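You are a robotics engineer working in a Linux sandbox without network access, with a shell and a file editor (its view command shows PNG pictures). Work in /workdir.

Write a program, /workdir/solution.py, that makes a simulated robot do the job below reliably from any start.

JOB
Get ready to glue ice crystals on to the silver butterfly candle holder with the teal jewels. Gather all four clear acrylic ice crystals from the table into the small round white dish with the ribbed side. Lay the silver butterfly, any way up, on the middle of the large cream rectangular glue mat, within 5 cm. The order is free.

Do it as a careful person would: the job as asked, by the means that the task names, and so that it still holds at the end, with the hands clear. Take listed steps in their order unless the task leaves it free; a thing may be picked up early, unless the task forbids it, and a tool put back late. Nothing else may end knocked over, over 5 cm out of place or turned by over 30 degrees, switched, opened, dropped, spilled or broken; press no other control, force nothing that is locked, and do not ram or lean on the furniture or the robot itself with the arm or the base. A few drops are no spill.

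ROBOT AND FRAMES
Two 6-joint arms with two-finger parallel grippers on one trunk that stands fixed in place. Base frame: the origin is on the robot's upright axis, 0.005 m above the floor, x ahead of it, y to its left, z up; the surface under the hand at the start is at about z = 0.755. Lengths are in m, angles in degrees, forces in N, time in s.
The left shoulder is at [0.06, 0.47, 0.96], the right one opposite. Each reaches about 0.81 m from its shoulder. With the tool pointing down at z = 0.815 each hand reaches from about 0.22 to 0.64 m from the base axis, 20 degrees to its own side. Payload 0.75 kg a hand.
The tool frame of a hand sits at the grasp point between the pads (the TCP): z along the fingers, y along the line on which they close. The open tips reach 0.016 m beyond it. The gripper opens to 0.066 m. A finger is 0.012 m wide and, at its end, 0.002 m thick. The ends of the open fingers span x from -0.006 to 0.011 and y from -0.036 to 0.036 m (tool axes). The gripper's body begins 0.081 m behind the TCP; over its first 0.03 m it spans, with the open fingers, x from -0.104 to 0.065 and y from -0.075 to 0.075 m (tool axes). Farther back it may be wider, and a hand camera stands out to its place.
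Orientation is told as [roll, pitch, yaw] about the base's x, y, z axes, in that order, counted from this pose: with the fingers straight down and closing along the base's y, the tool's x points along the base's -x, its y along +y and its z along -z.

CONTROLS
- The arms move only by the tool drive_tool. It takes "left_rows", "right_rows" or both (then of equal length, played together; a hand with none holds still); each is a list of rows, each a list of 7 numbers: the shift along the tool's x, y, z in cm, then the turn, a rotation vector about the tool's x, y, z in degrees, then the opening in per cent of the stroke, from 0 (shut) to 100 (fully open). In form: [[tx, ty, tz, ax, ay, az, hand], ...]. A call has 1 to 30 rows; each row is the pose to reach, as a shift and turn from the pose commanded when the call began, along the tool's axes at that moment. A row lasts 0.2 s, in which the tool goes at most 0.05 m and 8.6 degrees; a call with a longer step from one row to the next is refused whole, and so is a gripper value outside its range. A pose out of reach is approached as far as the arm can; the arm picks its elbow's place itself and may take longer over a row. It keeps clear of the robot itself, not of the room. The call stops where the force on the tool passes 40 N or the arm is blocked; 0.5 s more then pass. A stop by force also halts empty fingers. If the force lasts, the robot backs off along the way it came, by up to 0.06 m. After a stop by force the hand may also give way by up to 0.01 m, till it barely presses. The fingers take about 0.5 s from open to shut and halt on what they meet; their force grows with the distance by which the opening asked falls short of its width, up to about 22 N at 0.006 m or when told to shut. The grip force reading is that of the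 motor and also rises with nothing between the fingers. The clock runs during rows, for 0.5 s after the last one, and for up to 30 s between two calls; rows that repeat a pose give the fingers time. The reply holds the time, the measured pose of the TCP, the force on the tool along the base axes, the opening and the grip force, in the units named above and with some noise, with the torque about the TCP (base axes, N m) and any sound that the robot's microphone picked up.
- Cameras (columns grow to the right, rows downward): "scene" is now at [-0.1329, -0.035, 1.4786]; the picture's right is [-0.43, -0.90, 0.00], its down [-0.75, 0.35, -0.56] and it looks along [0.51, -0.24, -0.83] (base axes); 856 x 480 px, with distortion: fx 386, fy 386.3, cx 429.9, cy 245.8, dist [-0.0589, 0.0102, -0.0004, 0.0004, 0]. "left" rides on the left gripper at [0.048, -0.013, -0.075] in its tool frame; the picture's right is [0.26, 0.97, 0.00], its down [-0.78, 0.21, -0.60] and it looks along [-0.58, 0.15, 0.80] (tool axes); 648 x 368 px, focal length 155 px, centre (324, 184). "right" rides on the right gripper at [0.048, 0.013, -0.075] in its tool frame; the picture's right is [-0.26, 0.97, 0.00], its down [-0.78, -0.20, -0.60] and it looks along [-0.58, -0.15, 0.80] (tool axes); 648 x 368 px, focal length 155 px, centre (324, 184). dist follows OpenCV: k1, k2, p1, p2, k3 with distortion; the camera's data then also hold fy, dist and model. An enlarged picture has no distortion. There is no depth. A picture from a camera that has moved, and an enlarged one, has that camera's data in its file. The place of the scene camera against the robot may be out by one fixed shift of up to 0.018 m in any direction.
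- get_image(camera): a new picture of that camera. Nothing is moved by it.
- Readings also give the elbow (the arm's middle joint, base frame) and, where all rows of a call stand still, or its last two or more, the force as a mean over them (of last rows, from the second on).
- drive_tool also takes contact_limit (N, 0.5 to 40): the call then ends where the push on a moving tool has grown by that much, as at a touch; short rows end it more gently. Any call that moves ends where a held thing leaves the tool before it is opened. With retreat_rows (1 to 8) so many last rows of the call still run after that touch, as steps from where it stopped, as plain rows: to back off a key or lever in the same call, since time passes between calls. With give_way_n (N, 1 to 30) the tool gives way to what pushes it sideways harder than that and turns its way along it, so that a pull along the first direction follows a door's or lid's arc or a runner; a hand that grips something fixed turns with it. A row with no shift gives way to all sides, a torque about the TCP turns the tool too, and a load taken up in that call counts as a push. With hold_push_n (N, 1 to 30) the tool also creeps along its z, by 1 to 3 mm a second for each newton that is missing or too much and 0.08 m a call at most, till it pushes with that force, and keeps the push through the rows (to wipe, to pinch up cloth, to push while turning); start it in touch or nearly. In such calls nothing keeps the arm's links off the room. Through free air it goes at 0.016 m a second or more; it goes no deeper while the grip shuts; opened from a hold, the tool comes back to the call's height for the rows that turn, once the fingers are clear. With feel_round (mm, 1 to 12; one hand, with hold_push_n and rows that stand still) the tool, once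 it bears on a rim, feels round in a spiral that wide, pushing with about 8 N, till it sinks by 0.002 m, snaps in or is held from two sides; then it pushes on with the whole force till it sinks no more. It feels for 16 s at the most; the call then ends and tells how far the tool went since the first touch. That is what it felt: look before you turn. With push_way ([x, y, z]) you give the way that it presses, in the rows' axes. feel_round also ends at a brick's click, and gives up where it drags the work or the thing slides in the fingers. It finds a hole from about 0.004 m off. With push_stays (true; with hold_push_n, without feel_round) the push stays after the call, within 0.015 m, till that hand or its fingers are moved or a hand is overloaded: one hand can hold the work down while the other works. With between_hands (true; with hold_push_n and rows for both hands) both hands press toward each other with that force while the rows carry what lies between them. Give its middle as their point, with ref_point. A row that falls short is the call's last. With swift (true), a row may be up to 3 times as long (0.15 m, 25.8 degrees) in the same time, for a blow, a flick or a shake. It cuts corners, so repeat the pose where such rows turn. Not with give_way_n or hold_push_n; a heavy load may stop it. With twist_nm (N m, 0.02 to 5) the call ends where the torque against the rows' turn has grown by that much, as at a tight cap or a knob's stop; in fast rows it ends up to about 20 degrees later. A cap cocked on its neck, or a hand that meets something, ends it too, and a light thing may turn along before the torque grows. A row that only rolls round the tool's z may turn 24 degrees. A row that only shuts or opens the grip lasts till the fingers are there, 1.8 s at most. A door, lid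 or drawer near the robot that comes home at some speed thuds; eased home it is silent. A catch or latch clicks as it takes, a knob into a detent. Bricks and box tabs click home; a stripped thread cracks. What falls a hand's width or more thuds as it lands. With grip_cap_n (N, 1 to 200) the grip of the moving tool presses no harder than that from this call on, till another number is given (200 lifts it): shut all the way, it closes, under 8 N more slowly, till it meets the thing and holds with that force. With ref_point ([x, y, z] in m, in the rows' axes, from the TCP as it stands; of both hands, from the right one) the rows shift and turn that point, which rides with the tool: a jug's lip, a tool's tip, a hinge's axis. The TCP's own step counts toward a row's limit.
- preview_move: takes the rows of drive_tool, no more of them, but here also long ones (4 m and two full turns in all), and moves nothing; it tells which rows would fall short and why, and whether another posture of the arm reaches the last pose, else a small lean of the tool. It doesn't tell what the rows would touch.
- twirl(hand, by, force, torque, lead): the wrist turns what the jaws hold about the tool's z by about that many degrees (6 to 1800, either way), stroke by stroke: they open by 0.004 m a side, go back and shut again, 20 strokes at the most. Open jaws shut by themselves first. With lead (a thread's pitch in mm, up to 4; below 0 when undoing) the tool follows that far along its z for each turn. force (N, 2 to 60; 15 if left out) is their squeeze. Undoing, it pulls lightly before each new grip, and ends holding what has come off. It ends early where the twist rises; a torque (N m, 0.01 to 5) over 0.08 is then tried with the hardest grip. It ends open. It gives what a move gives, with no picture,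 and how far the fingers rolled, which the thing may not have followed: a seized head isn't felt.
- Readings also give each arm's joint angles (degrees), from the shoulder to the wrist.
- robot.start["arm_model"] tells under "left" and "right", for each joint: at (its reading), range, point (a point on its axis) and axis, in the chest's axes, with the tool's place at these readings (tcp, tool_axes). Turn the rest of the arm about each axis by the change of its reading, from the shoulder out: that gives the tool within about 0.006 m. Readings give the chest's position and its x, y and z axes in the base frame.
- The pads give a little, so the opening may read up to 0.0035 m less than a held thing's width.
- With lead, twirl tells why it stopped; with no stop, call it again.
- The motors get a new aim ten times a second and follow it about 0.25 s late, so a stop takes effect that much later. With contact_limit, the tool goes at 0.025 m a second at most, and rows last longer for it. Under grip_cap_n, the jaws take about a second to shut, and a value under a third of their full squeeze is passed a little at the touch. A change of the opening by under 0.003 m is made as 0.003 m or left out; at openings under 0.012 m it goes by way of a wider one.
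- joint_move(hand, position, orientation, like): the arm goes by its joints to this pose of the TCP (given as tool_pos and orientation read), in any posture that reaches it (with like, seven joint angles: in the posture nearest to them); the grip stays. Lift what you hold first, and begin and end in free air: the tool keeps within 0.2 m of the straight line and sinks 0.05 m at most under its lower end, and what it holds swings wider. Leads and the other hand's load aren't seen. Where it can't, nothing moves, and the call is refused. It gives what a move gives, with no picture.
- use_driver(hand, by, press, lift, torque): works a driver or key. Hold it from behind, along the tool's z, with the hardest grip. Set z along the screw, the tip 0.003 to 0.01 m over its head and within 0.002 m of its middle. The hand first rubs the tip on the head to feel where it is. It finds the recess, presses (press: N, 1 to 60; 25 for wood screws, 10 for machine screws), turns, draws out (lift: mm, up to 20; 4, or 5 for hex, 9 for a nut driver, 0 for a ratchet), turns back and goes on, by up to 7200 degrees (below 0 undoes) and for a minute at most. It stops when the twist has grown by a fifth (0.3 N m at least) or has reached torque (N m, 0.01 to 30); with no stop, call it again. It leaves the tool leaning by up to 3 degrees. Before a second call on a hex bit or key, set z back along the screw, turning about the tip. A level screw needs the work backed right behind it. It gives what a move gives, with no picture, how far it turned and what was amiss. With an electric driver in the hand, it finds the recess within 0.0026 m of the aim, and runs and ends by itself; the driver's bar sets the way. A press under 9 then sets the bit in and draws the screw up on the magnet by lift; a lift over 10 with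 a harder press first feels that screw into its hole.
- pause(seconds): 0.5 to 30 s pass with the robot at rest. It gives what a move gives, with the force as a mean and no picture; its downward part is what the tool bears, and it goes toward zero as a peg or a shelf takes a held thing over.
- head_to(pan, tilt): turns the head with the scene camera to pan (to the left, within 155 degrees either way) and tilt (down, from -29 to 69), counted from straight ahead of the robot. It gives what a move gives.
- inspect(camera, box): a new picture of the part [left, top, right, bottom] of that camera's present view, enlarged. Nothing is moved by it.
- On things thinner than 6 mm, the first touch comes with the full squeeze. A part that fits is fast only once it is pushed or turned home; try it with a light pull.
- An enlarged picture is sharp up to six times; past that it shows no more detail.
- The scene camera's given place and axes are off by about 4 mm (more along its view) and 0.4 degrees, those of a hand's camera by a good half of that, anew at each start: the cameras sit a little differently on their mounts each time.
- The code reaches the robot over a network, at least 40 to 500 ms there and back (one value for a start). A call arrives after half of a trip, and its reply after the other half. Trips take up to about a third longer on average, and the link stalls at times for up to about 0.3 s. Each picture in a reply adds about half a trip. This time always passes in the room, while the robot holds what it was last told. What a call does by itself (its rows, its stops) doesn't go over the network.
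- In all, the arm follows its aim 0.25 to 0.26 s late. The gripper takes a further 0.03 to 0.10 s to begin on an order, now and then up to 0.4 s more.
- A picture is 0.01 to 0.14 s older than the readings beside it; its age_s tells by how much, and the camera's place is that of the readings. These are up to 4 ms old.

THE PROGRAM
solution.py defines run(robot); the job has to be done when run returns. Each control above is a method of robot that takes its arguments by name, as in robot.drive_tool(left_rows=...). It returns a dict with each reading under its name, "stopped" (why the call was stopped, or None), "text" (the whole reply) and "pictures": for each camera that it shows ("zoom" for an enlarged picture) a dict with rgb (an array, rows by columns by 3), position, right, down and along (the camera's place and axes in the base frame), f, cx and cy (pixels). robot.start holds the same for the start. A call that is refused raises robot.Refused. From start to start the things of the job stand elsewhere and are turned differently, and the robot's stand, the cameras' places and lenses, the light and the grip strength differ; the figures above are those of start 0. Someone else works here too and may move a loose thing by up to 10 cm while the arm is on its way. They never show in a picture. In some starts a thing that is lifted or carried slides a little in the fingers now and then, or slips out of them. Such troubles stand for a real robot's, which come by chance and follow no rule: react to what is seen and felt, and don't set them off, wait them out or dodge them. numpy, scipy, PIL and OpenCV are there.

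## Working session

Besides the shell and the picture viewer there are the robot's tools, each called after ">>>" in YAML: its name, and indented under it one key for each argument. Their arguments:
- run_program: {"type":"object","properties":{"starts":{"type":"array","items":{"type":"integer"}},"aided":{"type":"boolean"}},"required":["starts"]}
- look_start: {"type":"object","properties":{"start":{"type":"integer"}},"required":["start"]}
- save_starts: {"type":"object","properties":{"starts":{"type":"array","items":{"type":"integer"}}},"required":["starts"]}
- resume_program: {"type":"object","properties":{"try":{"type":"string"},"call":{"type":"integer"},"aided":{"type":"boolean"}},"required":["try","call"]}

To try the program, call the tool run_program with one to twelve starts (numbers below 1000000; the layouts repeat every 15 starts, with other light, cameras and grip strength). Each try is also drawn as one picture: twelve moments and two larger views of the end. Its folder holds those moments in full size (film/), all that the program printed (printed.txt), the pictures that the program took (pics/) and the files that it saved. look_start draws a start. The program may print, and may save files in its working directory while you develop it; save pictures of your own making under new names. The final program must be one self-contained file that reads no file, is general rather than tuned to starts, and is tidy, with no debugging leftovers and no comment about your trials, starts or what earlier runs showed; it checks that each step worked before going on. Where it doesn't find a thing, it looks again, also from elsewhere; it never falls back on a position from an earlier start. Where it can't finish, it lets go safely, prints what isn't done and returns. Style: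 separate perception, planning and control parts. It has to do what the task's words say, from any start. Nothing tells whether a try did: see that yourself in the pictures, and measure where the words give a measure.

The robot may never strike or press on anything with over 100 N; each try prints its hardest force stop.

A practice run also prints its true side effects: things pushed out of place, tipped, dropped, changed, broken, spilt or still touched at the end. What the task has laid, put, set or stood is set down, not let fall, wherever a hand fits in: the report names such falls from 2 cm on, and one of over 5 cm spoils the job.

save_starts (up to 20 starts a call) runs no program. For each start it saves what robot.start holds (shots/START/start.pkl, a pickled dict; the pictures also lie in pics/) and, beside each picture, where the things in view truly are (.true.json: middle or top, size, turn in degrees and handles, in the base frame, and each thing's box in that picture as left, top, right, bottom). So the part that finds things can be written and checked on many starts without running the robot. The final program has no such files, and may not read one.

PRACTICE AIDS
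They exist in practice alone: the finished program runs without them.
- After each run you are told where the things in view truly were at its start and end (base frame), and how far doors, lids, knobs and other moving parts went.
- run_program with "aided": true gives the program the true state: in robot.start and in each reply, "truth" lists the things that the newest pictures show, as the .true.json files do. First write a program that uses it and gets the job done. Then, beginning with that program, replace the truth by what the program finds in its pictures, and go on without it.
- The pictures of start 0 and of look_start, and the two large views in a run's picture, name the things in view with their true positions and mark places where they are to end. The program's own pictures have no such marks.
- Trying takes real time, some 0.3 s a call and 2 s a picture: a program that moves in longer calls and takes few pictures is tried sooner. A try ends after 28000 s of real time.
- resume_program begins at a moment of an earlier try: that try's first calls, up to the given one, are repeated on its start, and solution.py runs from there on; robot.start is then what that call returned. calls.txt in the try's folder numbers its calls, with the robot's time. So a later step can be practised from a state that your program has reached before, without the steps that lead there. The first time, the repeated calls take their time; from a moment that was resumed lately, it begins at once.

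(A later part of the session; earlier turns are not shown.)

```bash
        return np.radians(0.88 * self.ways * friction - sag) + self.trim

    def send(self, commands):
        """Play commanded poses as rows, in as many calls as it takes."""
        steps = []
        for start, end in zip([self.command] + commands, commands):
            count = self.steps_between(start, end, self.ROW_SHIFT, self.ROW_TURN)
            steps += [start.toward(end, (k + 1) / count) for k in range(count)]
        for first in range(0, len(steps), self.ROWS):
            part, base = steps[first:first + self.ROWS], self.command
            rows = [np.r_[100 * base.inverse().place_of(pose.position), np.degrees(base.turn_to(pose)),
                          100 * self.opening / FULL_OPENING].tolist() for pose in part]
            reply = self.robot.drive_tool(**{f"{self.side}_rows": rows}, grip_cap_n=self.squeeze)
            self.read(reply)
            self.command = part[-1]
            if reply["stopped"]:
                self.command, self.in_step = self.pose, False
                raise Setback(f"the {self.side} arm stopped: {reply['stopped']}")

    @staticmethod
    def steps_between(start, end, shift, turn):
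        return int(max(np.linalg.norm(end.position - start.position) / shift,
                       np.linalg.norm(start.turn_to(end)) / turn)) + 1

    def get_in_step(self):
        """Rows are relative, so an absolute move tells again which pose is commanded."""
        pose, reading = self.pose, self.reading
        try:
            reply = self.robot.joint_move(hand=self.side, position=list(reading["tool_pos"]),
                                          orientation=list(reading["orientation"]),
                                          like=list(reading["joint angles"]))
        except self.robot.Refused:
            return
        self.read(reply)
        self.command, self.in_step = pose, not reply["stopped"]
        self.ways, self.trim = np.zeros(6), np.zeros(6)

    def follow(self, poses):
        joints, commands = self.linkage.joints(self.pose), []
        for pose in poses:
            wanted = self.linkage.joints(pose)
            moving = np.abs(wanted - joints) > 0.001
            self.ways = np.where(moving, np.sign(wanted - joints), self.ways)
            joints = np.where(moving, wanted, joints)
            commands.append(self.linkage.pose(wanted + self.lead(wanted)))
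        self.send(commands + commands[-1:])

    def glide(self, way, count):
        """Follow way(share) from 0 to 1, starting and ending gently."""
        self.follow([way((1 - np.cos(np.pi * (k + 1) / count)) / 2) for k in range(count)])

    def swing(self, goal, pace=0.03):
        """Go to a distant pose round the waist; pace is the mean length of a row."""
        start, self.trim = self.pose, np.zeros(6)
        self.glide(lambda share: self.linkage.arc(start, goal, share),
                   self.steps_between(start, goal, pace, 3 * pace))

    def travel(self, path, pace):
        """Go along closely spaced poses."""
        def way(share):
            index = min(int(share * (len(path) - 1)), len(path) - 2)
            return path[index].toward(path[index + 1], share * (len(path) - 1) - index)

        self.trim = np.zeros(6)
        self.glide(way, self.steps_between(path[0], path[-1], pace, 4 * pace) + 2)

    def move(self, goal, tolerance=0.003):
        """Go straight to a nearby pose and make up for what is missing."""
        start = self.pose
        self.glide(lambda share: start.toward(goal, share),
                   self.steps_between(start, goal, 0.012, 0.08))
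        errs = [goal.position - self.pose.position]  #DEV
        for _ in range(4):
            if np.linalg.norm(goal.position - self.pose.position) < tolerance:
                break
            missing = (self.linkage.joints(Pose(goal.position, self.pose.axes))
                       - self.linkage.joints(self.pose))
            self.trim = np.clip(self.trim + 0.9 * missing, -0.02, 0.02)
            self.follow([goal])
            errs.append(goal.position - self.pose.position)  #DEV
        note("   move", self.side, goal.position, "q", np.degrees(self.linkage.joints(goal)).round(), "errs", (np.array(errs) * 1000).round(1).tolist(), "rot", np.degrees(self.pose.turn_to(goal)).round(1))  #DEV
        if np.linalg.norm(goal.position - self.pose.position) > tolerance + 0.008:
            raise Setback(f"the {self.side} hand is held up")

    def touch_down(self, start, depth):
        """Lower the hand from start in small steps till it bears on something, at most by
        depth. Tells whether it does. The steps shrink where the arm is stiffer."""
        step = 0.006 * flat_distance(start.position, self.linkage.shoulder)
        heights = [self.pose.position[2]]
        while heights[0] - step * (len(heights) - 1) > start.position[2] - depth:
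            self.follow([Pose(at_height(start.position, heights[0] - step * len(heights)), start.axes)])
            heights.append(self.pose.position[2])
            if len(heights) > 2 and heights[-3] - heights[-1] < 0.7 * step:
                note("   touch", step, (-np.diff(heights) * 1000).round(1), self.pose.position)  #DEV
                return True
        note("   no touch", step, (-np.diff(heights) * 1000).round(1), self.pose.position)  #DEV
        return False

    def grip(self, opening, squeeze=200):
        self.opening, self.squeeze = float(np.clip(opening, 0, FULL_OPENING)), squeeze
        self.send([self.command] * 3)
        note("   grip", opening, self.width)  #DEV

    def rise_to(self, height):
        """Draw the hand up out of whatever is round it."""
        if height > self.pose.position[2] + 0.005:
            start, goal = self.pose, drawn_back(self.pose, height - self.pose.position[2])
            self.glide(lambda share: start.toward(goal, share),
                       self.steps_between(start, goal, 0.02, 0.08))

    def tuck(self, bearing, distance=0.25):
        """Draw the hand in along its bearing, then swing it; so it sweeps over nothing tall."""
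        goal = self.linkage.tucked(bearing, distance)
        if np.linalg.norm(goal.position - self.pose.position) < 0.03:
            return
        stations = [self.linkage.tucked(self.linkage.polar(self.pose.position)[0]),
                    self.linkage.tucked(bearing), goal]
        for station in stations:
            if np.linalg.norm(station.position - self.pose.position) > 0.03:
                self.swing(station)
            if not self.in_step:
                self.get_in_step()


E
cat > src/40_job.py <<'E'
# ----------------------------------------------------------------------------------------------
# The job
# ----------------------------------------------------------------------------------------------

class Job:
    # Bearing (degrees, outward) and distance of the hand nearest the view, and the head's pan.
    VIEWPOINTS = [(90, 0.25, 0), (155, 0.45, 0), (-65, 0.45, 0), (90, 0.25, 35), (90, 0.25, -35)]
    CLEAR_SIGHTING = 0.3

    def __init__(self, robot):
        self.robot = robot
        self.head = Head(robot)
        self.arms = [Arm(robot, "left"), Arm(robot, "right")]
        self.linkages = [arm.linkage for arm in self.arms]
        self.scene = Scene(NOMINAL_TABLE)
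        self.fresh = False
        self.corrections, self.tables, self.dismissed = [], [], []
        self.gathered = 0
        self.butterfly_laid = False

    # Looking

    def park(self, bearing_degrees=90, distance=0.25):
        """Take both hands out of the scene camera's view."""
        for arm, outward in zip(self.arms, (1, -1)):
            in_view = outward * self.head.home[0] > 0
            bearing, reach = (bearing_degrees, distance) if in_view else (90, 0.25)
            arm.rise_to(self.scene.table + TRAVEL_HEIGHT)
            arm.tuck(outward * np.radians(bearing), reach)

    def survey(self, complete, with_crystals):
        """Map the table anew, from one viewpoint after another till complete(scene) holds."""
        def within_reach(points):
            return np.min([flat_distance(points, link.shoulder) for link in self.linkages], axis=0) < 0.85

        scene = Scene(self.scene.table)
        for bearing, distance, pan in self.VIEWPOINTS:
            self.park(bearing, distance)
            self.head.turn(pan)
            view = self.head.map_table(scene.table, within_reach)
            if view:
                scene.read(view, with_crystals)
                scene.crystals = [c for c in scene.crystals if not self.is_dismissed(c)]
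                note_scene(scene, view)  #DEV
            if complete(scene):
                break
        self.scene, self.fresh = scene, True
        self.park()

    def is_dismissed(self, crystal):
        """Whether the hand has twice found nothing to take at this place."""
        return sum(flat_distance(crystal.position, spot + self.head.correction) < 0.015
                   for spot in self.dismissed) >= 2

    def align(self, mapped, found, table):
        """Shift the map so that it agrees with where the hands find things."""
        self.tables.append(table)
        measured = self.head.correction + found - mapped
        if flat_distance(measured, np.zeros(2)) < 0.045:
            self.corrections.append(measured)
        correction = at_height(np.median(self.corrections or [np.zeros(3)], axis=0),
                               np.median(self.tables) - NOMINAL_TABLE)
        self.scene.shift(correction - self.head.correction)
        self.head.correction = correction
        note(" align", measured, table, correction)  #DEV

    # Moving

    def approach(self, arm, pose):
        """Bring an empty hand to a pose from above, with the other arm out of the way."""
        level = self.scene.table + TRAVEL_HEIGHT
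        for other, outward in zip(self.arms, (1, -1)):
            other.rise_to(level)
            if other is not arm:
                other.tuck(outward * np.pi / 2)
        above = drawn_back(pose, max(level - pose.position[2], 0))
        if arm.pose.position[2] > level + 0.08:
            arm.tuck(arm.linkage.polar(above.position)[0])
        arm.opening = FULL_OPENING
        arm.swing(above)
        arm.move(pose, 0.008)

    def choose_arm(self, plan):
        """The arm for which plan(arm) is cheapest, with that plan."""
        plans = [(arm, choice) for arm in self.arms if (choice := plan(arm))]
        return min(plans, key=lambda pair: pair[1].cost, default=(None, None))

    def let_go(self):
        """Set down whatever a hand still holds, open it and lift it clear."""
        for arm in self.arms:
            try:
                if arm.opening == 0:
                    arm.touch_down(arm.pose, arm.pose.position[2] - self.scene.table - 0.015)
                    arm.grip(arm.width + 0.015)
                arm.rise_to(self.scene.table + TRAVEL_HEIGHT)
            except (Setback, self.robot.Refused) as setback:
                print("While letting go:", setback)

    def persist(self, step, tries):
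        """Repeat a step till it reports that nothing is left to do."""
        for _ in range(tries):
            try:
                if not step():
                    return
            except (Setback, self.robot.Refused) as setback:
                print("Trying again:", setback)
                note("SETBACK", setback)  #DEV
                self.fresh = False
                self.let_go()

    # Crystals

    def gather_next(self):
        """Take one crystal to the dish or toward it; False when there is no more to do."""
        missing = CRYSTAL_COUNT - self.gathered
        if not self.fresh or not self.scene.crystals or missing <= 0:
            self.survey(lambda scene: scene.dish and missing <= sum(
                c.score > self.CLEAR_SIGHTING for c in scene.crystals), with_crystals=True)
        if not self.scene.dish or missing <= 0:
            return False
        releases = {arm: plan_crystal_release(arm.linkage, self.scene) for arm in self.arms}
        if not any(releases.values()):
            return False

        def plan(arm):
            grasp = plan_crystal_grasp(arm.linkage, self.scene, crystal)
            return grasp and replace(grasp, cost=grasp.cost + (releases[arm].cost if releases[arm] else 3))

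        for crystal in self.scene.crystals:
            arm, grasp = self.choose_arm(plan)
            if arm:
                break
        else:
            return False
        self.scene.crystals = [c for c in self.scene.crystals if c is not crystal]
        note("CRYSTAL", arm.side, crystal.position, crystal.score, grasp.cost)  #DEV
        self.pick_crystal(arm, crystal, grasp.pose)
        if plan_crystal_release(arm.linkage, self.scene):
            self.put_in_dish(arm)
        else:
            self.put_within_reach(arm)
        return True

    def sight_crystal(self, arm, expected, radius):
        picture = arm.look(expected, radius + 0.025)
        crystal = find_crystal_near(picture, expected, radius)
        note_crystal(picture, expected, radius, crystal)  #DEV
        return crystal

    def pick_crystal(self, arm, mapped, grasp):
        self.approach(arm, drawn_back(grasp, 0.085))
        crystal = self.sight_crystal(arm, mapped.position, 0.045)
        if not crystal:
            self.dismissed.append(mapped.position - self.head.correction)
            raise Setback("no crystal where one was mapped")
        plan = plan_crystal_grasp(arm.linkage, self.scene, crystal)
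        if not plan:
            raise Setback("no room to grasp a crystal")
        axes, gap = plan.pose.axes, 0.016 if self.tables else 0.028
        arm.opening = CRYSTAL_OPENING
        arm.move(drawn_back(plan.pose, 0.06), 0.008)
        crystal = self.sight_crystal(arm, crystal.position, 0.025)
        if not crystal:
            raise Setback("a crystal is gone from under the hand")
        above = seated(axes, crystal.position + gap * UP)
        arm.move(above, 0.002)
        if not arm.touch_down(above, gap + 0.03):
            raise Setback("no table under the fingers")
        seat = arm.pose.place_of(CRYSTAL_SEAT) + 0.0015 * UP
        crystal = self.sight_crystal(arm, seat, 0.025)
        if not crystal:
            raise Setback("no crystal between the fingers")
        arm.move(seated(axes, crystal.position), 0.0012)
        arm.grip(0, squeeze=10)
        note_hold(arm)  #DEV
        if not 0.011 < arm.width < 0.031:
            arm.grip(CRYSTAL_OPENING)
            raise Setback("the fingers missed a crystal")
        self.align(mapped.position, crystal.position, seat[2] - CRYSTAL_HEIGHT / 2)
        arm.rise_to(self.scene.table + DISH_HEIGHT + 0.035)
        self.check_crystal_held(arm)

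    @staticmethod
    def check_crystal_held(arm):
        if arm.width < 0.008:
            arm.grip(CRYSTAL_OPENING)
            raise Setback("a crystal slipped out")

    def sight_dish(self, arm):
        picture = arm.look(self.scene.dish.rim, 0.075)
        dish = find_dish_near(picture, self.scene.dish.rim)
        note_dish(picture, self.scene.dish.rim, dish)  #DEV
        return dish

    def put_in_dish(self, arm):
        for _ in range(4):
            release = self.scene.dish and plan_crystal_release(arm.linkage, self.scene)
            if not release:
                raise Setback("the dish is out of reach")
            axes = release.pose.axes
            seat = dish_seat(self.scene.dish, axes, self.gathered)
            if arm.pose.position[2] > self.scene.table + 0.2:
                arm.tuck(arm.linkage.polar(seat)[0])
            arm.swing(drawn_back(seated(axes, seat), 0.058), pace=0.02)
            dish = self.sight_dish(arm)
            if dish:
                break
            self.survey(lambda scene: scene.dish, with_crystals=True)
        else:
            raise Setback("the hand's camera does not find the dish")
        self.scene.dish = replace(dish, rim=at_height(dish.rim, self.scene.dish.rim[2]))
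        inside = seated(axes, dish_seat(dish, axes, self.gathered))
        arm.move(inside.shifted(0.05 * UP))
        self.check_crystal_held(arm)
        gap = 0.022 if self.gathered else 0.01
        arm.move(inside.shifted(gap * UP))
        arm.touch_down(inside.shifted(gap * UP), gap)
        self.sight_dish(arm)  #DEV
        arm.grip(arm.width + 0.008)
        self.gathered += 1
        arm.rise_to(inside.position[2] + 0.03)
        arm.grip(arm.opening + 0.012)

    def put_within_reach(self, arm):
        taker = next(other for other in self.arms if other is not arm)
        relay = plan_crystal_relay(arm.linkage, taker.linkage, self.scene)
        if not relay:
            raise Setback("no place to pass a crystal to the other hand")
        arm.swing(drawn_back(relay.pose, 0.065), pace=0.02)
        self.check_crystal_held(arm)
        above = relay.pose.shifted(0.014 * UP)
        arm.move(above)
        arm.touch_down(above, 0.035)
        arm.grip(CRYSTAL_OPENING)
        self.scene.crystals.insert(0, Crystal(relay.pose.place_of(CRYSTAL_SEAT),
                                              CRYSTAL_RADIUS * circle(36), 1.0))

    # The butterfly

    def lay_butterfly(self):
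        """Check where the butterfly lies and, unless that is the mat's middle, take it there
        or toward it; False when there is no more to do."""
        if not (self.fresh and self.scene.butterfly and self.scene.mat):
            self.survey(lambda scene: scene.butterfly and scene.mat and scene.dish, with_crystals=False)
        scene = self.scene
        if not (scene.butterfly and scene.mat):
            return False
        off = flat_distance(scene.butterfly.middle, scene.mat.middle)
        self.butterfly_laid = off < 0.045
        note("BUTTERFLY off", off)  #DEV
        if off < 0.03:
            return False
        arm, pinch = self.choose_arm(
            lambda arm: plan_pinch(arm.linkage, self.linkages, scene, scene.butterfly))
        if not arm:
            return False
        self.fresh = self.butterfly_laid = False
        butterfly = self.pinch_butterfly(arm, pinch.pose)
        self.carry_butterfly(arm, butterfly)
        return True

    def sight_butterfly(self, arm, expected):
        picture = arm.look(expected.place_of([0.02, 0, 0.05]), 0.08)
        butterfly = find_butterfly_near(picture, expected, self.scene.table)
        note_butterfly(picture, expected, butterfly, arm)  #DEV
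        if not butterfly:
            raise Setback("the hand's camera does not find the butterfly")
        return butterfly

    def pinch_butterfly(self, arm, pinch):
        butterfly = self.scene.butterfly
        self.approach(arm, drawn_back(butterfly @ pinch, 0.06))
        butterfly = self.sight_butterfly(arm, butterfly)
        if flat_distance(butterfly.middle, self.scene.butterfly.middle) > 0.035:
            raise Setback("the butterfly is not where it was mapped")
        arm.opening = PINCH_OPENING
        arm.move(backed_off(butterfly @ pinch, 0.028))
        butterfly = self.sight_butterfly(arm, butterfly)
        arm.move(backed_off(butterfly @ pinch, 0.006), 0.0015)
        butterfly = self.sight_butterfly(arm, butterfly)
        arm.move(butterfly @ pinch, 0.001)
        arm.grip(0, squeeze=30)
        self.sight_butterfly(arm, butterfly)  #DEV
        return butterfly

    def carry_butterfly(self, arm, butterfly):
        pinch = butterfly.inverse() @ arm.pose
        laying = plan_laying(arm.linkage, self.linkages, self.scene, butterfly, pinch)
        if not laying:
            raise Setback("no way to carry the butterfly")
        note("  laying", laying.cost, laying.pose.position, laying.path[6].position)  #DEV
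        arm.move(laying.path[0], 0.005)
        self.sight_butterfly(arm, arm.pose @ pinch.inverse())
        arm.travel(laying.path, pace=0.015)
        self.sight_butterfly(arm, arm.pose @ pinch.inverse())
        above = laying.pose.shifted(0.016 * UP)
        arm.move(above)
        arm.touch_down(above, 0.04)
        self.sight_butterfly(arm, arm.pose @ pinch.inverse())  #DEV
        arm.grip(PINCH_OPENING)
        self.sight_butterfly(arm, arm.pose @ pinch.inverse())  #DEV
        arm.rise_to(arm.pose.position[2] + 0.05)

    def report(self):
        if self.gathered < CRYSTAL_COUNT:
            print(f"Not done: only {self.gathered} of {CRYSTAL_COUNT} crystals were put in the dish.")
        if not self.butterfly_laid:
            print("Not done: the butterfly was not seen on the middle of the mat.")
        if self.gathered >= CRYSTAL_COUNT and self.butterfly_laid:
            print("Done: the crystals are in the dish and the butterfly lies on the mat.")


def run(robot):
    robot = Spy(robot)  #DEV
    job = Job(robot)
    job.persist(job.gather_next, tries=12)
    job.persist(job.lay_butterfly, tries=5)
    job.persist(job.park, tries=3)
    job.report()
E
cat > dev/spy.py <<'E'


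import pickle as _pk, time as _time
np.set_printoptions(suppress=True, linewidth=220, precision=4)
_S = dict(call=0, truth=[], t=0, seen=[])
def note(*a):
    with open("log.txt", "a") as f: print("[%d %.0f]" % (_S["call"], _S["t"]), *[round(float(x), 4) if isinstance(x, float) else x for x in a], file=f)
def _keep(kind, **kw):
    _S["seen"].append(dict(kind=kind, call=_S["call"], truth=[t for t in _S["truth"] if any(k in t["name"] for k in ("crystal", "dish", "butterfly", "mat"))], **kw))
    _pk.dump(_S["seen"], open("seen.pkl", "wb"))
def _err(key, p):
    T = [np.array(t.get("centre", t.get("top"))) for t in _S["truth"] if key in t["name"]]
    return min(((p - t) * 1000 for t in T), key=np.linalg.norm).round() if T else ""
def _info(c): return " ".join(f"{k} {v:.3g}" for k, v in (c.info or {}).items())
def note_scene(s, view):
    _S["truth"] = _S.get("wide", [])
    note("SCENE", view.size, "dish", s.dish and (s.dish.rim, round(float(s.dish.score), 2), _err("bead dish", s.dish.rim)), "mat", s.mat and (s.mat.middle, round(float(s.mat.score), 2), _err("mat", s.mat.middle)), "bf", s.butterfly and (s.butterfly.middle, round(float(s.butterfly.score), 2), _err("jewelled", s.butterfly.middle)))
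    for c in s.crystals[:8]: note("  c", c.position, "%.2f" % c.score, _err("crystal", c.position), _info(c))
    im = np.ascontiguousarray(np.clip(view.rgb, 0, 255).astype(np.uint8)[:, :, ::-1]); ip = lambda p: tuple(int(v) for v in view.project(p))
    for c in s.crystals: cv2.circle(im, ip(c.position), 22, (0, 0, 255), 1); cv2.putText(im, "%.2f" % c.score, ip(c.position + [.022, 0, 0]), 0, 0.7, (0, 0, 255), 2)
    for p in s.spots: cv2.circle(im, ip(p), 1, (0, 160, 0), 1)
    for p in (s.dish and s.dish.rim, s.mat and s.mat.middle, s.butterfly and s.butterfly.middle):
        if p is not None: cv2.circle(im, ip(p), 6, (255, 0, 0), 2)
    cv2.imwrite("map%03d.jpg" % _S["call"], im)
    _keep("scene", first=_S["widecall"], position=view.position, table=s.table, corners=view.on_level([[0, 0], view.size - 1], s.table))
def note_crystal(p, e, r, c):
    note("  crystal", e, c and ((c.position - e) * 1000).round(1), c and "%.2f" % c.score, c and _err("crystal", c.position), c and _info(c)); _keep("crystal", position=p.position, expected=e, radius=r)
def note_dish(p, e, d):
    note("  dish", e, d and ((d.rim - e) * 1000).round(1), d and "%.2f" % d.score, d and _err("bead dish", d.rim)); _keep("dish", position=p.position, expected=e)
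def note_hold(arm):
    p = arm.look(arm.pose.place_of(CRYSTAL_SEAT), 0.04); _keep("hold", position=p.position)
def note_butterfly(p, e, b, arm):
    b = find_butterfly_near.last; h = b.inverse() @ arm.pose
    note("  butterfly", b.middle, "%.2f" % b.score, "d", ((b.position - e.position) * 1000).round(1), np.degrees(e.turn_to(b)).round(1), _err("jewelled", b.middle), "tip", (h.place_of(FINGERTIP) * 1000).round(1), "z", h.axes[:, 2].round(2), "w", arm.width)
    _keep("butterfly", position=p.position, expected=(e.position, e.axes), found=(b.position, b.axes), hand=(arm.pose.position, arm.pose.axes), width=arm.width)
class Spy:
    def __init__(s, r): s._r = r; s.start = r.start; s.Refused = r.Refused
    def __getattr__(s, n):
        def f(**kw):
            try: r = getattr(s._r, n)(**kw)
            except s.Refused as e: note("REFUSED", n, e); raise
            _S["call"] += 1; _S["t"] = r.get("time_s", _S["t"])
            if r.get("pictures"): _S["truth"] = r.get("truth", [])
            if n == "get_image" and kw["camera"] == "scene": _S["wide"] = _S["truth"]; _S["widecall"] = _S["call"]
            if r.get("stopped"): note("STOPPED", n, r["stopped"], r.get("left_ft_force"), r.get("right_ft_force"))
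            extra = [l for l in r.get("text", "").splitlines() if any(k in l for k in ("sound", "short", "reach", "clear"))]
            if extra: note("TEXT", extra)
            return r
        return f
E
cat > dev/build.py <<'E'
import glob,sys,re
src=''.join(open(f).read() for f in sorted(glob.glob('/workdir/src/*.py')))
if 'final' in sys.argv: src=''.join(l for l in src.splitlines(True) if not l.rstrip().endswith('#DEV'))
else:
    src+=open('/workdir/dev/spy.py').read()
    for f in sys.argv[1:]: src+=open(f).read()
open('/workdir/solution.py','w').write(src); compile(src,'s','exec'); print(len(src.splitlines()),'lines')
E
cat > dev/plan_test.py <<'E'
from per import *
ALL,G=pickle.load(open('tmp/all.pkl','rb'))
def scene_of(s):
    tr=ALL[s]; g=lambda k:[t for t in tr if k in t['name']]; c=lambda t:np.array(t.get('centre',t.get('top')))
    tz=g('crystal')[0]['foot_top_z'][0]; b=T(tr,'jewelled')[0]
    ax=about_z(np.radians(b['yaw']+90))@RESTING_AXES[0]; m=T(tr,'mat')[0]
    sc=Scene(tz,[Crystal(c(t),(circle(36)*np.array(t['size'])/2)@about_z(np.radians(t['yaw'])).T,1.) for t in g('crystal')],Dish(at_height(c(g('bead dish')[0]),tz+.046),1),Mat(c(m),np.radians(m['yaw']),1),Butterfly(c(b)-ax@BUTTERFLY_MIDDLE,ax,1))
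    R=about_z(np.radians(b['yaw']-147)); loc=np.array(list(product(np.arange(-.36,0.05,.02),np.arange(-.5,.4,.02),[0.]))); sp=loc@R.T+at_height(c(b),tz)
    room=np.min([loc[:,0]+.38,flat_distance(sp,sc.dish.rim)-.05,np.maximum(-.11-loc[:,0],-.07-loc[:,1]),-.04-loc[:,0],(np.abs(sp[:,:2])-[.23,.65]).max(1)],axis=0)
    sc.spots,sc.room=sp[room>.02],room[room>.02]; return sc
if __name__=='__main__':
  st=pickle.load(open('shots/0/start.pkl','rb')); L=[Linkage(st['arm_model'][k],st['chest position']) for k in('left','right')]
  lean=lambda p:round(np.degrees(np.arccos(-p.axes[2,2])))
  for g in G:
    s=g[0]; sc=scene_of(s); t0=time.time(); f=lambda c:'%.1f@%d'%(c.cost,lean(c.pose)) if c else '-'
    o=['%2d'%s,'dish','/'.join(f(plan_crystal_release(l,sc)) for l in L),'cr']+['/'.join(f(plan_crystal_grasp(l,sc,c)) for l in L) for c in sc.crystals]+['rel',f(plan_crystal_relay(*L,sc)),'| bf']
    b=sc.butterfly
    for k in range(3):
        ps=[(p,i) for i,l in enumerate(L) if (p:=plan_pinch(l,L,sc,b))]
        if not ps: o.append('NONE'); break
        p,i=min(ps,key=lambda x:x[0].cost); y=plan_laying(L[i],L,sc,b,p.pose); n=y.pose@p.pose.inverse(); tn=np.degrees(np.linalg.norm(b.turn_to(n))); b=Butterfly(n.position,n.axes); off=flat_distance(b.middle,sc.mat.middle)
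        o.append('%s %.1f@%d t%d lift%.0f off%.0f;'%('LR'[i],p.cost,lean(y.pose),tn,1000*(y.path[0].position[2]-y.pose.position[2]),off*1000))
        if off<.03: break
    print(*o,'%.0fs'%(time.time()-t0))
E
python3 dev/build.py && python3 dev/plan_test.py
```

```text
1603 lines
 0 dish -/0.0@0 cr 0.3@12/2.1@30 1.0@18/5.1@42 1.7@30/0.1@0 3.3@30/0.1@0 rel 0.1@0 | bf R 2.5@36 t29 lift30 off0; 1s
 1 dish 0.0@0/- cr 0.0@0/- 0.1@6/- 0.0@0/- 0.2@6/3.2@30 rel 0.8@0 | bf L 1.5@41 t29 lift30 off0; 1s
 2 dish 0.0@0/- cr -0.0@0/- -0.0@0/- 0.0@0/- 0.0@0/- rel - | bf L 1.4@36 t20 lift30 off0; 1s
 3 dish -/0.0@0 cr 0.5@12/0.2@0 0.3@6/2.5@36 1.4@18/0.8@6 3.2@36/0.0@0 rel 0.1@0 | bf R 1.5@27 t10 lift30 off0; 1s
 4 dish 0.1@6/- cr -0.0@0/- 0.0@0/- 0.0@0/- -0.0@0/- rel 0.2@6 | bf L 2.1@47 t29 lift30 off0; 1s
 5 dish 0.0@6/- cr 0.1@0/- 0.1@6/- 0.2@6/- 0.1@0/4.8@36 rel 0.6@0 | bf L 2.2@41 t50 lift30 off0; 1s
 6 dish 0.2@12/3.1@42 cr 0.2@6/- -0.0@0/- 0.2@0/- -0.0@0/1.8@24 rel 0.3@6 | bf L 6.6@53 t10 lift30 off137; R 1.4@27 t0 lift30 off0; 3s
 7 dish 0.0@6/1.2@30 cr 0.0@0/4.2@30 0.1@0/- 0.0@0/- 0.5@12/2.2@18 rel 0.1@0 | bf L 5.0@53 t40 lift30 off12; 1s
 8 dish 0.2@12/- cr -0.0@0/- 0.0@6/- 0.1@0/- 0.0@0/- rel 1.2@0 | bf L 2.3@47 t20 lift30 off0; 1s
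 9 dish 0.2@12/0.9@24 cr 0.0@0/- 0.0@0/- 0.0@0/1.9@24 0.1@6/0.0@0 rel 0.4@0 | bf L 4.1@53 t29 lift30 off12; 1s
10 dish 0.1@6/- cr -0.0@0/- -0.0@0/- 0.0@0/- 0.3@12/0.9@18 rel 0.6@0 | bf L 4.2@47 t40 lift30 off12; 1s
11 dish -/0.0@6 cr -/2.7@36 -/1.9@18 -/0.0@0 -/0.0@0 rel - | bf NONE 0s
12 dish 0.1@6/- cr -0.0@0/- 0.0@0/- 0.0@0/- 0.0@0/- rel 0.1@6 | bf L 2.1@41 t40 lift30 off0; 1s
13 dish 0.0@0/3.4@42 cr 0.0@0/- 0.1@0/- 0.2@6/- 0.5@6/5.6@36 rel 0.1@0 | bf L 2.3@47 t40 lift30 off0; 1s
14 dish 0.1@6/- cr 0.1@0/- -0.0@0/- -0.0@0/- 1.0@12/3.9@42 rel 0.4@12 | bf L 3.0@53 t29 lift30 off0; 1s
15 dish -/0.0@0 cr 3.9@42/0.4@12 -/0.9@24 -/0.1@0 -/0.1@6 rel 0.1@6 | bf R 1.6@31 t29 lift30 off0; 1s
16 dish 0.0@0/- cr 0.0@0/- 0.1@6/- 0.4@18/- 0.2@6/- rel - | bf L 1.3@27 t20 lift30 off0; 1s
17 dish 0.3@12/1.4@30 cr -0.0@0/- 0.0@0/- 0.0@0/1.3@18 0.0@0/4.4@36 rel 0.1@6 | bf L 3.0@47 t40 lift30 off0; 1s
18 dish 3.1@42/0.4@18 cr 0.2@12/1.0@12 0.3@6/- 0.0@6/0.0@6 2.4@30/-0.0@0 rel 0.4@18 | bf R 4.1@41 t40 lift30 off0; 1s
19 dish 0.0@0/- cr -0.0@0/- -0.0@0/- 0.0@0/- 0.1@6/- rel 0.9@24 | bf L 1.3@27 t9 lift30 off0; 1s
21 dish 0.0@0/- cr 0.1@6/- 0.0@6/- 0.2@6/- -0.0@0/3.8@36 rel 0.2@6 | bf L 2.2@41 t50 lift30 off0; 2s
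23 dish -/0.0@0 cr 1.0@24/0.6@0 1.9@30/1.6@30 1.5@30/-0.0@0 3.7@42/0.1@0 rel 0.1@6 | bf R 1.4@27 t9 lift30 off0; 1s
24 dish 0.0@0/1.3@30 cr 0.0@0/- 0.0@0/- 0.0@0/- 0.4@0/0.5@0 rel 1.2@12 | bf L 1.8@41 t40 lift30 off0; 1s
25 dish 0.0@0/- cr 0.0@0/- 0.0@6/- 0.0@0/- 0.3@12/0.0@0 rel 0.2@0 | bf L 4.3@47 t50 lift30 off12; 1s
26 dish 0.0@0/3.5@42 cr 0.1@0/- 0.0@6/- 0.0@0/- 0.1@0/1.2@12 rel 0.2@6 | bf L 3.5@53 t29 lift30 off0; 1s
27 dish -/0.0@0 cr 1.9@30/1.4@24 0.2@12/2.1@24 -/0.0@0 1.3@12/0.1@0 rel 0.1@0 | bf R 1.8@31 t29 lift30 off0; 1s
29 dish 0.0@0/- cr 0.1@0/- -0.0@0/- -0.0@0/- 0.9@18/- rel 0.4@0 | bf L 1.6@41 t29 lift30 off0; 1s
30 dish 2.2@36/- cr 0.5@6/- 0.8@18/- 0.3@12/2.8@36 0.1@6/1.8@24 rel 0.8@18 | bf NONE 0s
39 dish 0.2@12/0.2@12 cr -0.0@0/- -0.0@0/2.8@36 0.2@6/0.9@18 1.4@18/1.3@18 rel 1.8@0 | bf L 5.8@59 t29 lift30 off12; 1s
45 dish 1.5@30/- cr 0.0@0/- 0.2@6/- 1.0@24/1.0@24 1.7@30/0.2@6 rel 0.3@6 | bf NONE 0s
52 dish 0.0@6/3.5@42 cr 0.0@0/- 0.1@0/- -0.0@0/- 0.0@0/2.0@30 rel 0.2@6 | bf L 3.7@47 t40 lift30 off12; 1s
64 dish 0.0@0/- cr -0.0@0/- 0.0@0/- 0.0@0/- 0.0@6/- rel 0.4@0 | bf L 1.4@36 t40 lift30 off0; 1s
68 dish 0.1@6/3.1@42 cr 0.1@6/- 0.1@6/- 0.0@6/- 0.0@0/4.6@36 rel 0.5@0 | bf L 8.7@36 t89 lift30 off54; R 2.7@47 t20 lift30 off0; 1s
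70 dish 0.0@6/- cr -0.0@0/- -0.0@0/- 0.0@0/- 0.5@18/0.1@6 rel 0.1@6 | bf L 6.1@47 t29 lift30 off104; R 1.3@31 t10 lift30 off0; 3s
78 dish 0.0@0/- cr -0.0@0/- -0.0@0/- 0.0@6/- 0.2@6/- rel 0.1@6 | bf L 4.0@53 t29 lift30 off0; 1s
86 dish 0.0@0/1.8@30 cr 0.2@0/- 0.1@6/- -0.0@0/9.6@36 0.1@0/0.3@6 rel 0.4@12 | bf L 6.2@59 t29 lift30 off12; 1s
93 dish 0.0@0/- cr 0.0@0/- -0.0@0/- 1.5@18/- 0.3@0/2.2@30 rel 0.1@0 | bf L 5.4@53 t40 lift30 off12; 1s
```

>>> run_program:
  starts: [1,3]
  aided: true

```text
start 1: the program ran to its end; ended at 964 s after 549 calls; force stops 0; side effects: none; picture: runs/010_start1/film.png
truly, at the start (base frame, m): acrylic ice crystal middle [0.421, 0.298, 0.761], turned 3.0 degrees; bead dish top [0.417, 0.167, 0.762], turned -88.0 degrees; acrylic ice crystal middle [0.331, 0.376, 0.761], turned -34.0 degrees; acrylic ice crystal middle [0.276, 0.225, 0.761], turned -35.0 degrees; acrylic ice crystal middle [0.279, 0.138, 0.761], turned -152.0 degrees; jewelled butterfly candle holder middle [0.612, 0.132, 0.772], turned 152.0 degrees; silicone glue mat middle [0.341, -0.084, 0.754], turned 109.0 degrees; bead dish middle [0.417, 0.167, 0.777], turned -88.0 degrees; hot glue stick middle [0.602, -0.245, 0.865], turned -92.0 degrees; seven-stone rhinestone strip middle [0.531, 0.423, 0.755], turned -88.0 degrees; hot glue stick middle [0.645, -0.122, 0.757], turned -92.0 degrees; seven-stone rhinestone strip middle [0.551, 0.423, 0.755], turned -88.0 degrees; cordless glue gun middle [0.6, -0.303, 0.818], turned -92.0 degrees; tweezers leg middle [0.558, 0.314, 0.758], turned to -0.0 degrees (shut 0.0, open 4.0); spare rhinestone sheet middle [0.581, 0.425, 0.754], turned -88.0 degrees; wax gem picker middle [0.579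, 0.345, 0.757], turned -6.0 degrees
truly, at the end (base frame, m): acrylic ice crystal middle [0.432, 0.144, 0.769], turned -81.0 degrees; bead dish top [0.425, 0.159, 0.762], turned -90.0 degrees; acrylic ice crystal middle [0.432, 0.173, 0.769], turned -17.0 degrees; acrylic ice crystal middle [0.446, 0.155, 0.773], turned -33.0 degrees; acrylic ice crystal middle [0.279, 0.138, 0.761], turned -152.0 degrees; jewelled butterfly candle holder middle [0.355, -0.092, 0.774], turned 139.0 degrees; silicone glue mat middle [0.341, -0.084, 0.754], turned 109.0 degrees
truly, parts that move: tweezers leg turns from 0 (shut) to 4 (open) degrees: -0 at the start, -0 to -0 on the way, -0 at the end; glue gun trigger slides from 0 (shut) to 8 (open) mm: -0 at the start, -0 to -0 on the way, -0 at the end
Trying again: no crystal between the fingers
Trying again: no crystal between the fingers
Trying again: no crystal between the fingers
Trying again: no crystal between the fingers
Trying again: no crystal between the fingers
Trying again: no crystal between the fingers
Trying again: no crystal between the fingers
Trying again: no crystal between the fingers
Trying again: no crystal between the fingers
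Not done: only 3 of 4 crystals were put in the dish.

start 3: the program ran to its end; ended at 1016 s after 649 calls; force stops 0; side effects: none; picture: runs/010_start3/film.png
truly, at the start (base frame, m): acrylic ice crystal middle [0.317, -0.052, 0.758], turned -38.0 degrees; bead dish top [0.425, -0.136, 0.759], turned 171.0 degrees; acrylic ice crystal middle [0.435, 0.08, 0.758], turned 20.0 degrees; acrylic ice crystal middle [0.227, -0.052, 0.758], turned 99.0 degrees; acrylic ice crystal middle [0.327, -0.15, 0.758], turned 63.0 degrees; jewelled butterfly candle holder middle [0.599, -0.205, 0.77], turned 157.0 degrees; silicone glue mat middle [0.427, -0.5, 0.752], turned 77.0 degrees; bead dish middle [0.425, -0.136, 0.774], turned 171.0 degrees; seven-stone rhinestone strip middle [0.494, 0.079, 0.752], turned -83.0 degrees; tweezers leg middle [0.53, -0.028, 0.756], turned to -0.0 degrees (shut 0.0, open 4.0); seven-stone rhinestone strip middle [0.514, 0.081, 0.752], turned -83.0 degrees; tweezers middle [0.537, -0.031, 0.756], turned 10.0 degrees; wax gem picker middle [0.548, 0.005, 0.755], turned -1.0 degrees; seven-stone rhinestone strip middle [0.534, 0.084, 0.752], turned -83.0 degrees; spare rhinestone sheet middle [0.544, 0.085, 0.751], turned -83.0 degrees; seven-stone rhinestone strip middle [0.553, 0.086, 0.752], turned -83.0 degrees
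truly, at the end (base frame, m): acrylic ice crystal middle [0.424, -0.134, 0.766], turned -16.0 degrees; bead dish top [0.432, -0.13, 0.759], turned 170.0 degrees; acrylic ice crystal middle [0.459, -0.134, 0.769], turned -143.0 degrees; acrylic ice crystal middle [0.227, -0.052, 0.758], turned 99.0 degrees; acrylic ice crystal middle [0.448, -0.111, 0.766], turned 59.0 degrees; jewelled butterfly candle holder middle [0.603, -0.207, 0.77], turned 157.0 degrees; silicone glue mat middle [0.427, -0.5, 0.752], turned 77.0 degrees
truly, parts that move: tweezers leg turns from 0 (shut) to 4 (open) degrees: -0 at the start, -0 to -0 on the way, -0 at the end
Trying again: no crystal between the fingers
Trying again: no crystal between the fingers
Trying again: the fingers missed a crystal
Trying again: no crystal between the fingers
Trying again: no crystal between the fingers
Trying again: no crystal between the fingers
Trying again: no crystal between the fingers
Trying again: no crystal between the fingers
Trying again: the hand's camera does not find the butterfly
Trying again: the hand's camera does not find the butterfly
Trying again: the hand's camera does not find the butterfly
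Trying again: the hand's camera does not find the butterfly
Trying again: the hand's camera does not find the butterfly
Not done: only 3 of 4 crystals were put in the dish.
Not done: the butterfly was not seen on the middle of the mat.
```

```bash
cd /workdir && head -62 runs/010_start1/log.txt | cut -c1-230; grep -n -A45 "BUTTERFLY" runs/010_start1/log.txt | cut -c1-250 | head -40
```

```text
[24 20] SCENE [1013 2275] dish (array([0.4263, 0.1741, 0.801 ]), 0.91, array([ 9.,  7., 39.])) mat (array([ 0.3571, -0.0788,  0.755 ]), 0.93, array([16.,  5.,  1.])) bf (array([0.6246, 0.1395, 0.7743]), 0.98, array([13.,  8.,  2.]
[24 20]   c [0.4293 0.306  0.762 ] 1.00 [8. 8. 1.] tint 0.0197 eu 2.77 ug 1.67 area 439 nar 20 shade -0.0389 foreign 0 grain 0.0015 spread 0.00245 inn 1.76
[24 20]   c [0.3369 0.3835 0.762 ] 1.00 [6. 7. 1.] tint 0.0198 eu 2.19 ug 1.65 area 572 nar 25.3 shade -0.0381 foreign 0 grain 0.0015 spread 0.00254 inn 1.86
[24 20]   c [0.2867 0.1442 0.762 ] 1.00 [8. 6. 1.] tint 0.016 eu 2.23 ug 1.48 area 464 nar 20 shade -0.018 foreign 0 grain 0.0015 spread 0.00252 inn 1.55
[24 20]   c [0.2815 0.2313 0.762 ] 1.00 [5. 6. 1.] tint 0.0147 eu 2.81 ug 1.35 area 487 nar 23.4 shade -0.0299 foreign 0 grain 0.0015 spread 0.00345 inn 1.9
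[24 20]   c [0.5313 0.5884 0.762 ] 0.30 [200. 212.   1.] tint 0.0479 eu 1.34 ug 4.22 area 654 nar 27.2 shade 0.0269 foreign 0 grain 0.0015 spread 0.0274 inn 3.02
[24 20]   c [0.0213 0.9637 0.762 ] 0.25 [-310.  588.    1.] tint 0.0085 eu 1.85 ug 4.01 area 526 nar 20.6 shade 0.13 foreign 0.0139 grain 0.0015 spread 0.02 inn 2.77
[24 20]   c [0.5774 0.6681 0.762 ] 0.22 [246. 292.   1.] tint 0.0544 eu 1.23 ug 3.81 area 625 nar 27.1 shade 0.0224 foreign 0 grain 0.0015 spread 0.0293 inn 1.75
[24 20]   c [0.5085 0.9171 0.762 ] 0.13 [177. 541.   1.] tint 0.0063 eu 1.09 ug 4.39 area 405 nar 19.2 shade 0.0689 foreign 0.0486 grain 0.0015 spread 0.019 inn 4.08
[24 20] CRYSTAL left [0.4293 0.306  0.762 ] 1.0 -0.0127
[27 57]    move left [0.432  0.3073 0.858 ] q [-24.  31.  93.   0.  57. -50.] errs [[-0.3, 0.2, -1.9]] rot [-0.   0.1 -0.1]
[28 57]   mount False
[28 57]   crystal [0.4293 0.306  0.762 ] [-8.9 -8.5  0. ] 1.00 [-1. -1.  1.] tint 0.024 eu 2.58 ug 1.73 area 423 nar 19.6 shade -0.0208 foreign 0 grain 0.00365 spread 0.00331 inn 4.08
[29 59]    move left [0.4232 0.2987 0.833 ] q [-25.  33.  95.   0.  52. -50.] errs [[0.1, -0.8, -2.1]] rot [0.  0.2 0.2]
[30 59]   mount False
[30 59]   crystal [0.4205 0.2974 0.762 ] [-1.2  0.4  0. ] 0.96 [-2. -0.  1.] tint 0.03 eu 2.31 ug 1.78 area 402 nar 18.8 shade -0.0121 foreign 0 grain 0.00299 spread 0.00379 inn 5.93
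[32 63]    move left [0.422  0.2991 0.801 ] q [-25.  36.  97.   0.  47. -50.] errs [[-0.5, -0.0, -2.2], [0.7, -0.3, 0.4]] rot [0.  0.2 0.1]
[46 82]    touch 0.0024 [ 3.4  0.5  2.7  3.5  3.3  2.1  1.5  3.3  1.3  3.2  3.9  1.6  0.2 -0. ] [0.4237 0.2976 0.7701]
[47 82]   mount [ 1.075  -2.6908 -3.562 ]
[47 82]   crystal [0.4211 0.2963 0.7606] [1.9 2.  0. ] 0.22 [ 2.  0. -0.] tint 0.0229 eu 3.18 ug 2.93 area 414 nar 20.4 shade 0.0404 foreign 0.292 grain 0.00332 spread 0.00334 inn 2.49
[50 87]    move left [0.4258 0.2995 0.7716] q [-25.  41.  96.   0.  43. -49.] errs [[1.5, 1.4, 1.3], [-0.8, -1.4, 1.2], [0.3, -0.5, -0.1]] rot [ 0.1 -0.2 -0. ]
[51 90]    grip 0 0.0177
[52 90]  align [-0.0063 -0.0077 -0.0014] 0.7536 [-0.0063 -0.0077 -0.0014]
[55 99]   dish [0.42   0.1664 0.7996] [ -1.7  -3.9 -11.4] 0.80 [ 1. -4. 11.]
[56 102]    move left [0.4278 0.1519 0.8182] q [-41.  48.  72.  -0.  60.  19.] errs [[-0.5, 0.1, -0.8]] rot [-0.1  0.1  0.2]
[58 105]    move left [0.4278 0.1519 0.7782] q [-41.  52.  73.  -0.  55.  19.] errs [[-0.2, 0.8, -3.9], [-0.8, 0.9, -2.6]] rot [-0.   0.3 -0. ]
[60 108]    touch 0.0029 [ 0.1 -0. ] [0.429  0.1506 0.7807]
[61 108]   dish [0.4183 0.1625 0.7996] None None None
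[62 111]    grip 0.0257 0.0257
[64 114]    grip 0.0377 0.0377
[64 114] CRYSTAL left [0.3306 0.3758 0.7606] 1.0 0.026
[67 120]    move left [0.3362 0.3692 0.8562] q [-22.  17. 115.   3.  54.  25.] errs [[-1.0, 0.1, -0.7]] rot [-0.1  0.2  0.2]
[68 120]   mount [ 1.0576 -2.5871 -3.551 ]
[68 120]   crystal [0.3306 0.3758 0.7606] [-0.5 -2.1  0. ] 0.76 [-1. -2. -0.] tint 0.022 eu 1.56 ug 1.72 area 414 nar 19.9 shade -0.0281 foreign 0 grain 0.00366 spread 0.00234 inn 2.54
[69 123]    move left [0.3348 0.3681 0.8312] q [-22.  20. 116.   4.  49.  25.] errs [[-0.4, -0.8, -1.5]] rot [-0.2  0.3  0.2]
[70 123]   mount [ 1.2032 -2.7059 -3.6085]
[70 123]   crystal [0.3301 0.3737 0.7606] [0.4 0.5 0. ] 1.00 [-1. -2. -0.] tint 0.0171 eu 2.37 ug 1.77 area 420 nar 20.3 shade -0.022 foreign 0 grain 0.00269 spread 0.00294 inn 1.55
[72 127]    move left [0.3332 0.371  0.7872] q [-22.  27. 118.   4.  40.  24.] errs [[-1.4, 0.7, -2.1], [-0.5, 0.6, 0.6]] rot [-0.2  0.4 -0.2]
[83 142]    touch 0.0017 [2.5 1.5 2.2 1.5 1.2 1.2 1.6 1.2 2.9 0.6 0.1] [0.3333 0.371  0.7701]
[84 142]   mount [ 1.2054 -2.955  -3.6045]
[84 142]   crystal [0.3306 0.3741 0.761 ] [-0.5  1.   0. ] 1.00 [-1. -1. -0.] tint 0.0183 eu 3.08 ug 2.73 area 472 nar 22.4 shade 0.0411 foreign 0.0361 grain 0.00334 spread 0.00382 inn 1.74
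[85 144]    move left [0.3329 0.372  0.7716] q [-22.  30. 119.   5.  37.  24.] errs [[0.3, 0.4, -0.5]] rot [ 0.1  0.2 -0.1]
[86 147]    grip 0 0.0185
[87 147]  align [-0.0067 -0.0084 -0.001 ] 0.754 [-0.0065 -0.0081 -0.0012]
[90 154]   dish [0.4181 0.1622 0.7998] [ 7.5 -5.4 -8.6] 0.71 [ 1. -2. 14.]
[91 156]    move left [0.4242 0.1653 0.8212] q [-40.  45.  76.  -0.  59.  21.] errs [[0.3, -1.6, -2.1]] rot [0. 0. 0.]
[92 158]    move left [0.4242 0.1653 0.7932] q [-40.  48.  76.  -0.  55.  21.] errs [[-0.1, -0.7, -1.5]] rot [-0.  -0.1  0. ]
[99 167]    touch 0.0028 [2.  2.  1.1 2.9 2.5 0.5 0.6] [0.4279 0.163  0.7831]
[100 167]   dish [0.4255 0.1568 0.7998] [-7.8  2.4  2.9] 0.52 [-7.  0. 26.]
[101 170]    grip 0.0262 0.0262
[103 173]    grip 0.0382 0.0382
[103 173] CRYSTAL left [0.2802 0.1361 0.7608] 1.0 0.1972
[106 181]    move left [0.2881 0.1396 0.8564] q [-53.  31.  93.  -7.  58. -72.] errs [[-0.6, -0.1, -0.4]] rot [-0.1  0.2 -0.3]
[107 181]   mount False
[107 181]   crystal [0.2802 0.1361 0.7608] [-2.1  0.6  0. ] 0.82 [-1. -1. -0.] tint 0.0179 eu 1.62 ug 1.57 area 445 nar 19.3 shade -0.00398 foreign 0 grain 0.00365 spread 0.00292 inn 1.52
[108 184]    move left [0.2848 0.1396 0.8314] q [-53.  33.  95.  -7.  54. -72.] errs [[-2.6, -0.6, -1.2]] rot [0.1 0.3 0.1]
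[109 184]   mount False
[109 184]   crystal [0.2781 0.1367 0.7608] [0.5 0.1 0. ] 1.00 [-0. -1. -0.] tint 0.0185 eu 1.99 ug 1.75 area 449 nar 19.2 shade 0.000613 foreign 0 grain 0.00287 spread 0.00337 inn 1.69
[111 188]    move left [0.2824 0.1385 0.7874] q [-53.  39.  96.  -8.  47. -71.] errs [[-2.2, 0.8, -1.8], [-0.6, 0.4, -0.2]] rot [-0.   0.2  0. ]
[119 199]    touch 0.0024 [ 2.1  3.4  2.2  1.9  2.7  2.2  1.4 -0. ] [0.283  0.138  0.7717]
[120 199]   mount False
[120 199]   crystal [0.2792 0.1363 0.7626] None None None None
245:[499 866] BUTTERFLY off 0.3461
246-[502 902]    move left [0.5907 0.1686 0.895 ] q [-37.  48.  65.  40.  40. -28.] errs [[-0.1, 0.1, 0.7]] rot [-0.3 -0.2  0.2]
247-[503 902]   mount [ 0.9373 -2.5625 -3.5567]
248-[503 902]   butterfly [0.6151 0.1294 0.7711] 0.88 d [-3.9 -0.9 -3.9] [1.7 2.1 0.8] [ 3. -3. -1.] tip [ 92.5  29.2 -14.3] z [-0.83 -0.56 -0.01] w 0.066
249-[504 905]    move left [0.5907 0.1696 0.8522] q [-37.  51.  68.  46.  34. -38.] errs [[0.3, -0.1, -1.0]] rot [-0.  0.  0.]
250-[505 905]   butterfly [0.6149 0.1306 0.772 ] 0.94 d [-0.6  1.5  0.8] [ 0.6  0.2 -1.7] [ 3. -1.  0.] tip [52.6 31.3  0.8] z [-0.8 -0.6  0. ] w 0.026
251-[507 909]    move left [0.6058 0.1702 0.8371] q [-36.  56.  63.  43.  36. -34.] errs [[0.7, -1.0, -1.2], [-0.1, -0.0, 0.7]] rot [-0.1 -0.1 -0. ]
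252-[508 909]   butterfly [0.6145 0.1336 0.7736] 0.76 d [-5.6  4.   4.1] [ 5.5 -3.2  1.9] [3. 2. 2.] tip [31.1 10.3  0.1] z [-0.84 -0.54  0.1 ] w 0.026
253-[509 911]    move left [0.6012 0.1712 0.8342] q [-38.  56.  65.  55.  38. -50.] errs [[-0.2, 0.7, -0.3]] rot [-0.4 -0.1  0.2]
254-[510 913]    grip 0 0.0008
255-[511 913]   butterfly [0.6166 0.1326 0.7726] 0.85 d [ 2.7 -1.6 -0.2] [-0.8 -1.  -7.1] [3. 3. 1.] tip [27.7 20.7 -0.5] z [-0.74 -0.67  0.01] w 0.0008
256-[511 913]   laying 1.579 [ 0.3505 -0.0481  0.8342] [0.4902 0.0426 0.8642]
257-[512 915]    move left [0.6017 0.1707 0.8642] q [-38.  53.  64.  51.  40. -45.] errs [[2.1, 0.2, 2.5]] rot [-0.  -0.7  0.1]
258-[513 915]   butterfly [0.6203 0.1401 0.7956] 0.84 d [6.1 3.7 1.1] [ 1.5 -7.7 -8.5] [0. 3. 1.] tip [28.8 23.1  1.2] z [-0.72 -0.69  0.12] w 0.0003
259-[515 922]   butterfly [ 0.3618 -0.0829  0.7983] 0.83 d [8.1 1.6 0.2] [ 1.7 -8.1 -8.9] [1. 2. 1.] tip [29.8 24.1  1.2] z [-0.71 -0.69  0.13] w 0.0003
260-[516 924]    move left [ 0.3505 -0.0481  0.8502] q [-72.  54.  65.  54.  49. -58.] errs [[0.6, -1.8, 1.0]] rot [-0.4 -0.5  0. ]
261-[523 934]    touch 0.0036 [ 1.9  1.3  2.6  3.3  2.5 -0.   0.1] [ 0.3543 -0.0487  0.8375]
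262-[524 934]   butterfly [ 0.3546 -0.0877  0.777 ] 0.86 d [-1.4  2.3 -0.4] [ 1.7 -0.4 -8.5] [-0.  4.  3.] tip [28.4 15.8  0.5] z [-0.73 -0.69  0.03] w 0.0005
263-[525 937]    grip 0.026 0.0255
264-[526 937]   butterfly [ 0.3588 -0.0923  0.7743] 0.78 d [ 5.4 -1.3  6.4] [ 4.6  0.6 -5. ] [ 4. -0.  0.] tip [23.6 21.9  3.7] z [-0.77 -0.64  0.05] w 0.0255
265-[549 951] SCENE [1006 2346] dish (array([0.4281, 0.1579, 0.8   ]), 0.88, array([ 3., -1., 38.])) mat (array([ 0.3499, -0.0873,  0.754 ]), 0.85, array([ 9., -3., -0.])) bf (array([ 0.3589, -0.0953,  0.7743]), 0.96, array([ 4., -3.,  0.]))
266:[549 951] BUTTERFLY off 0.012
```

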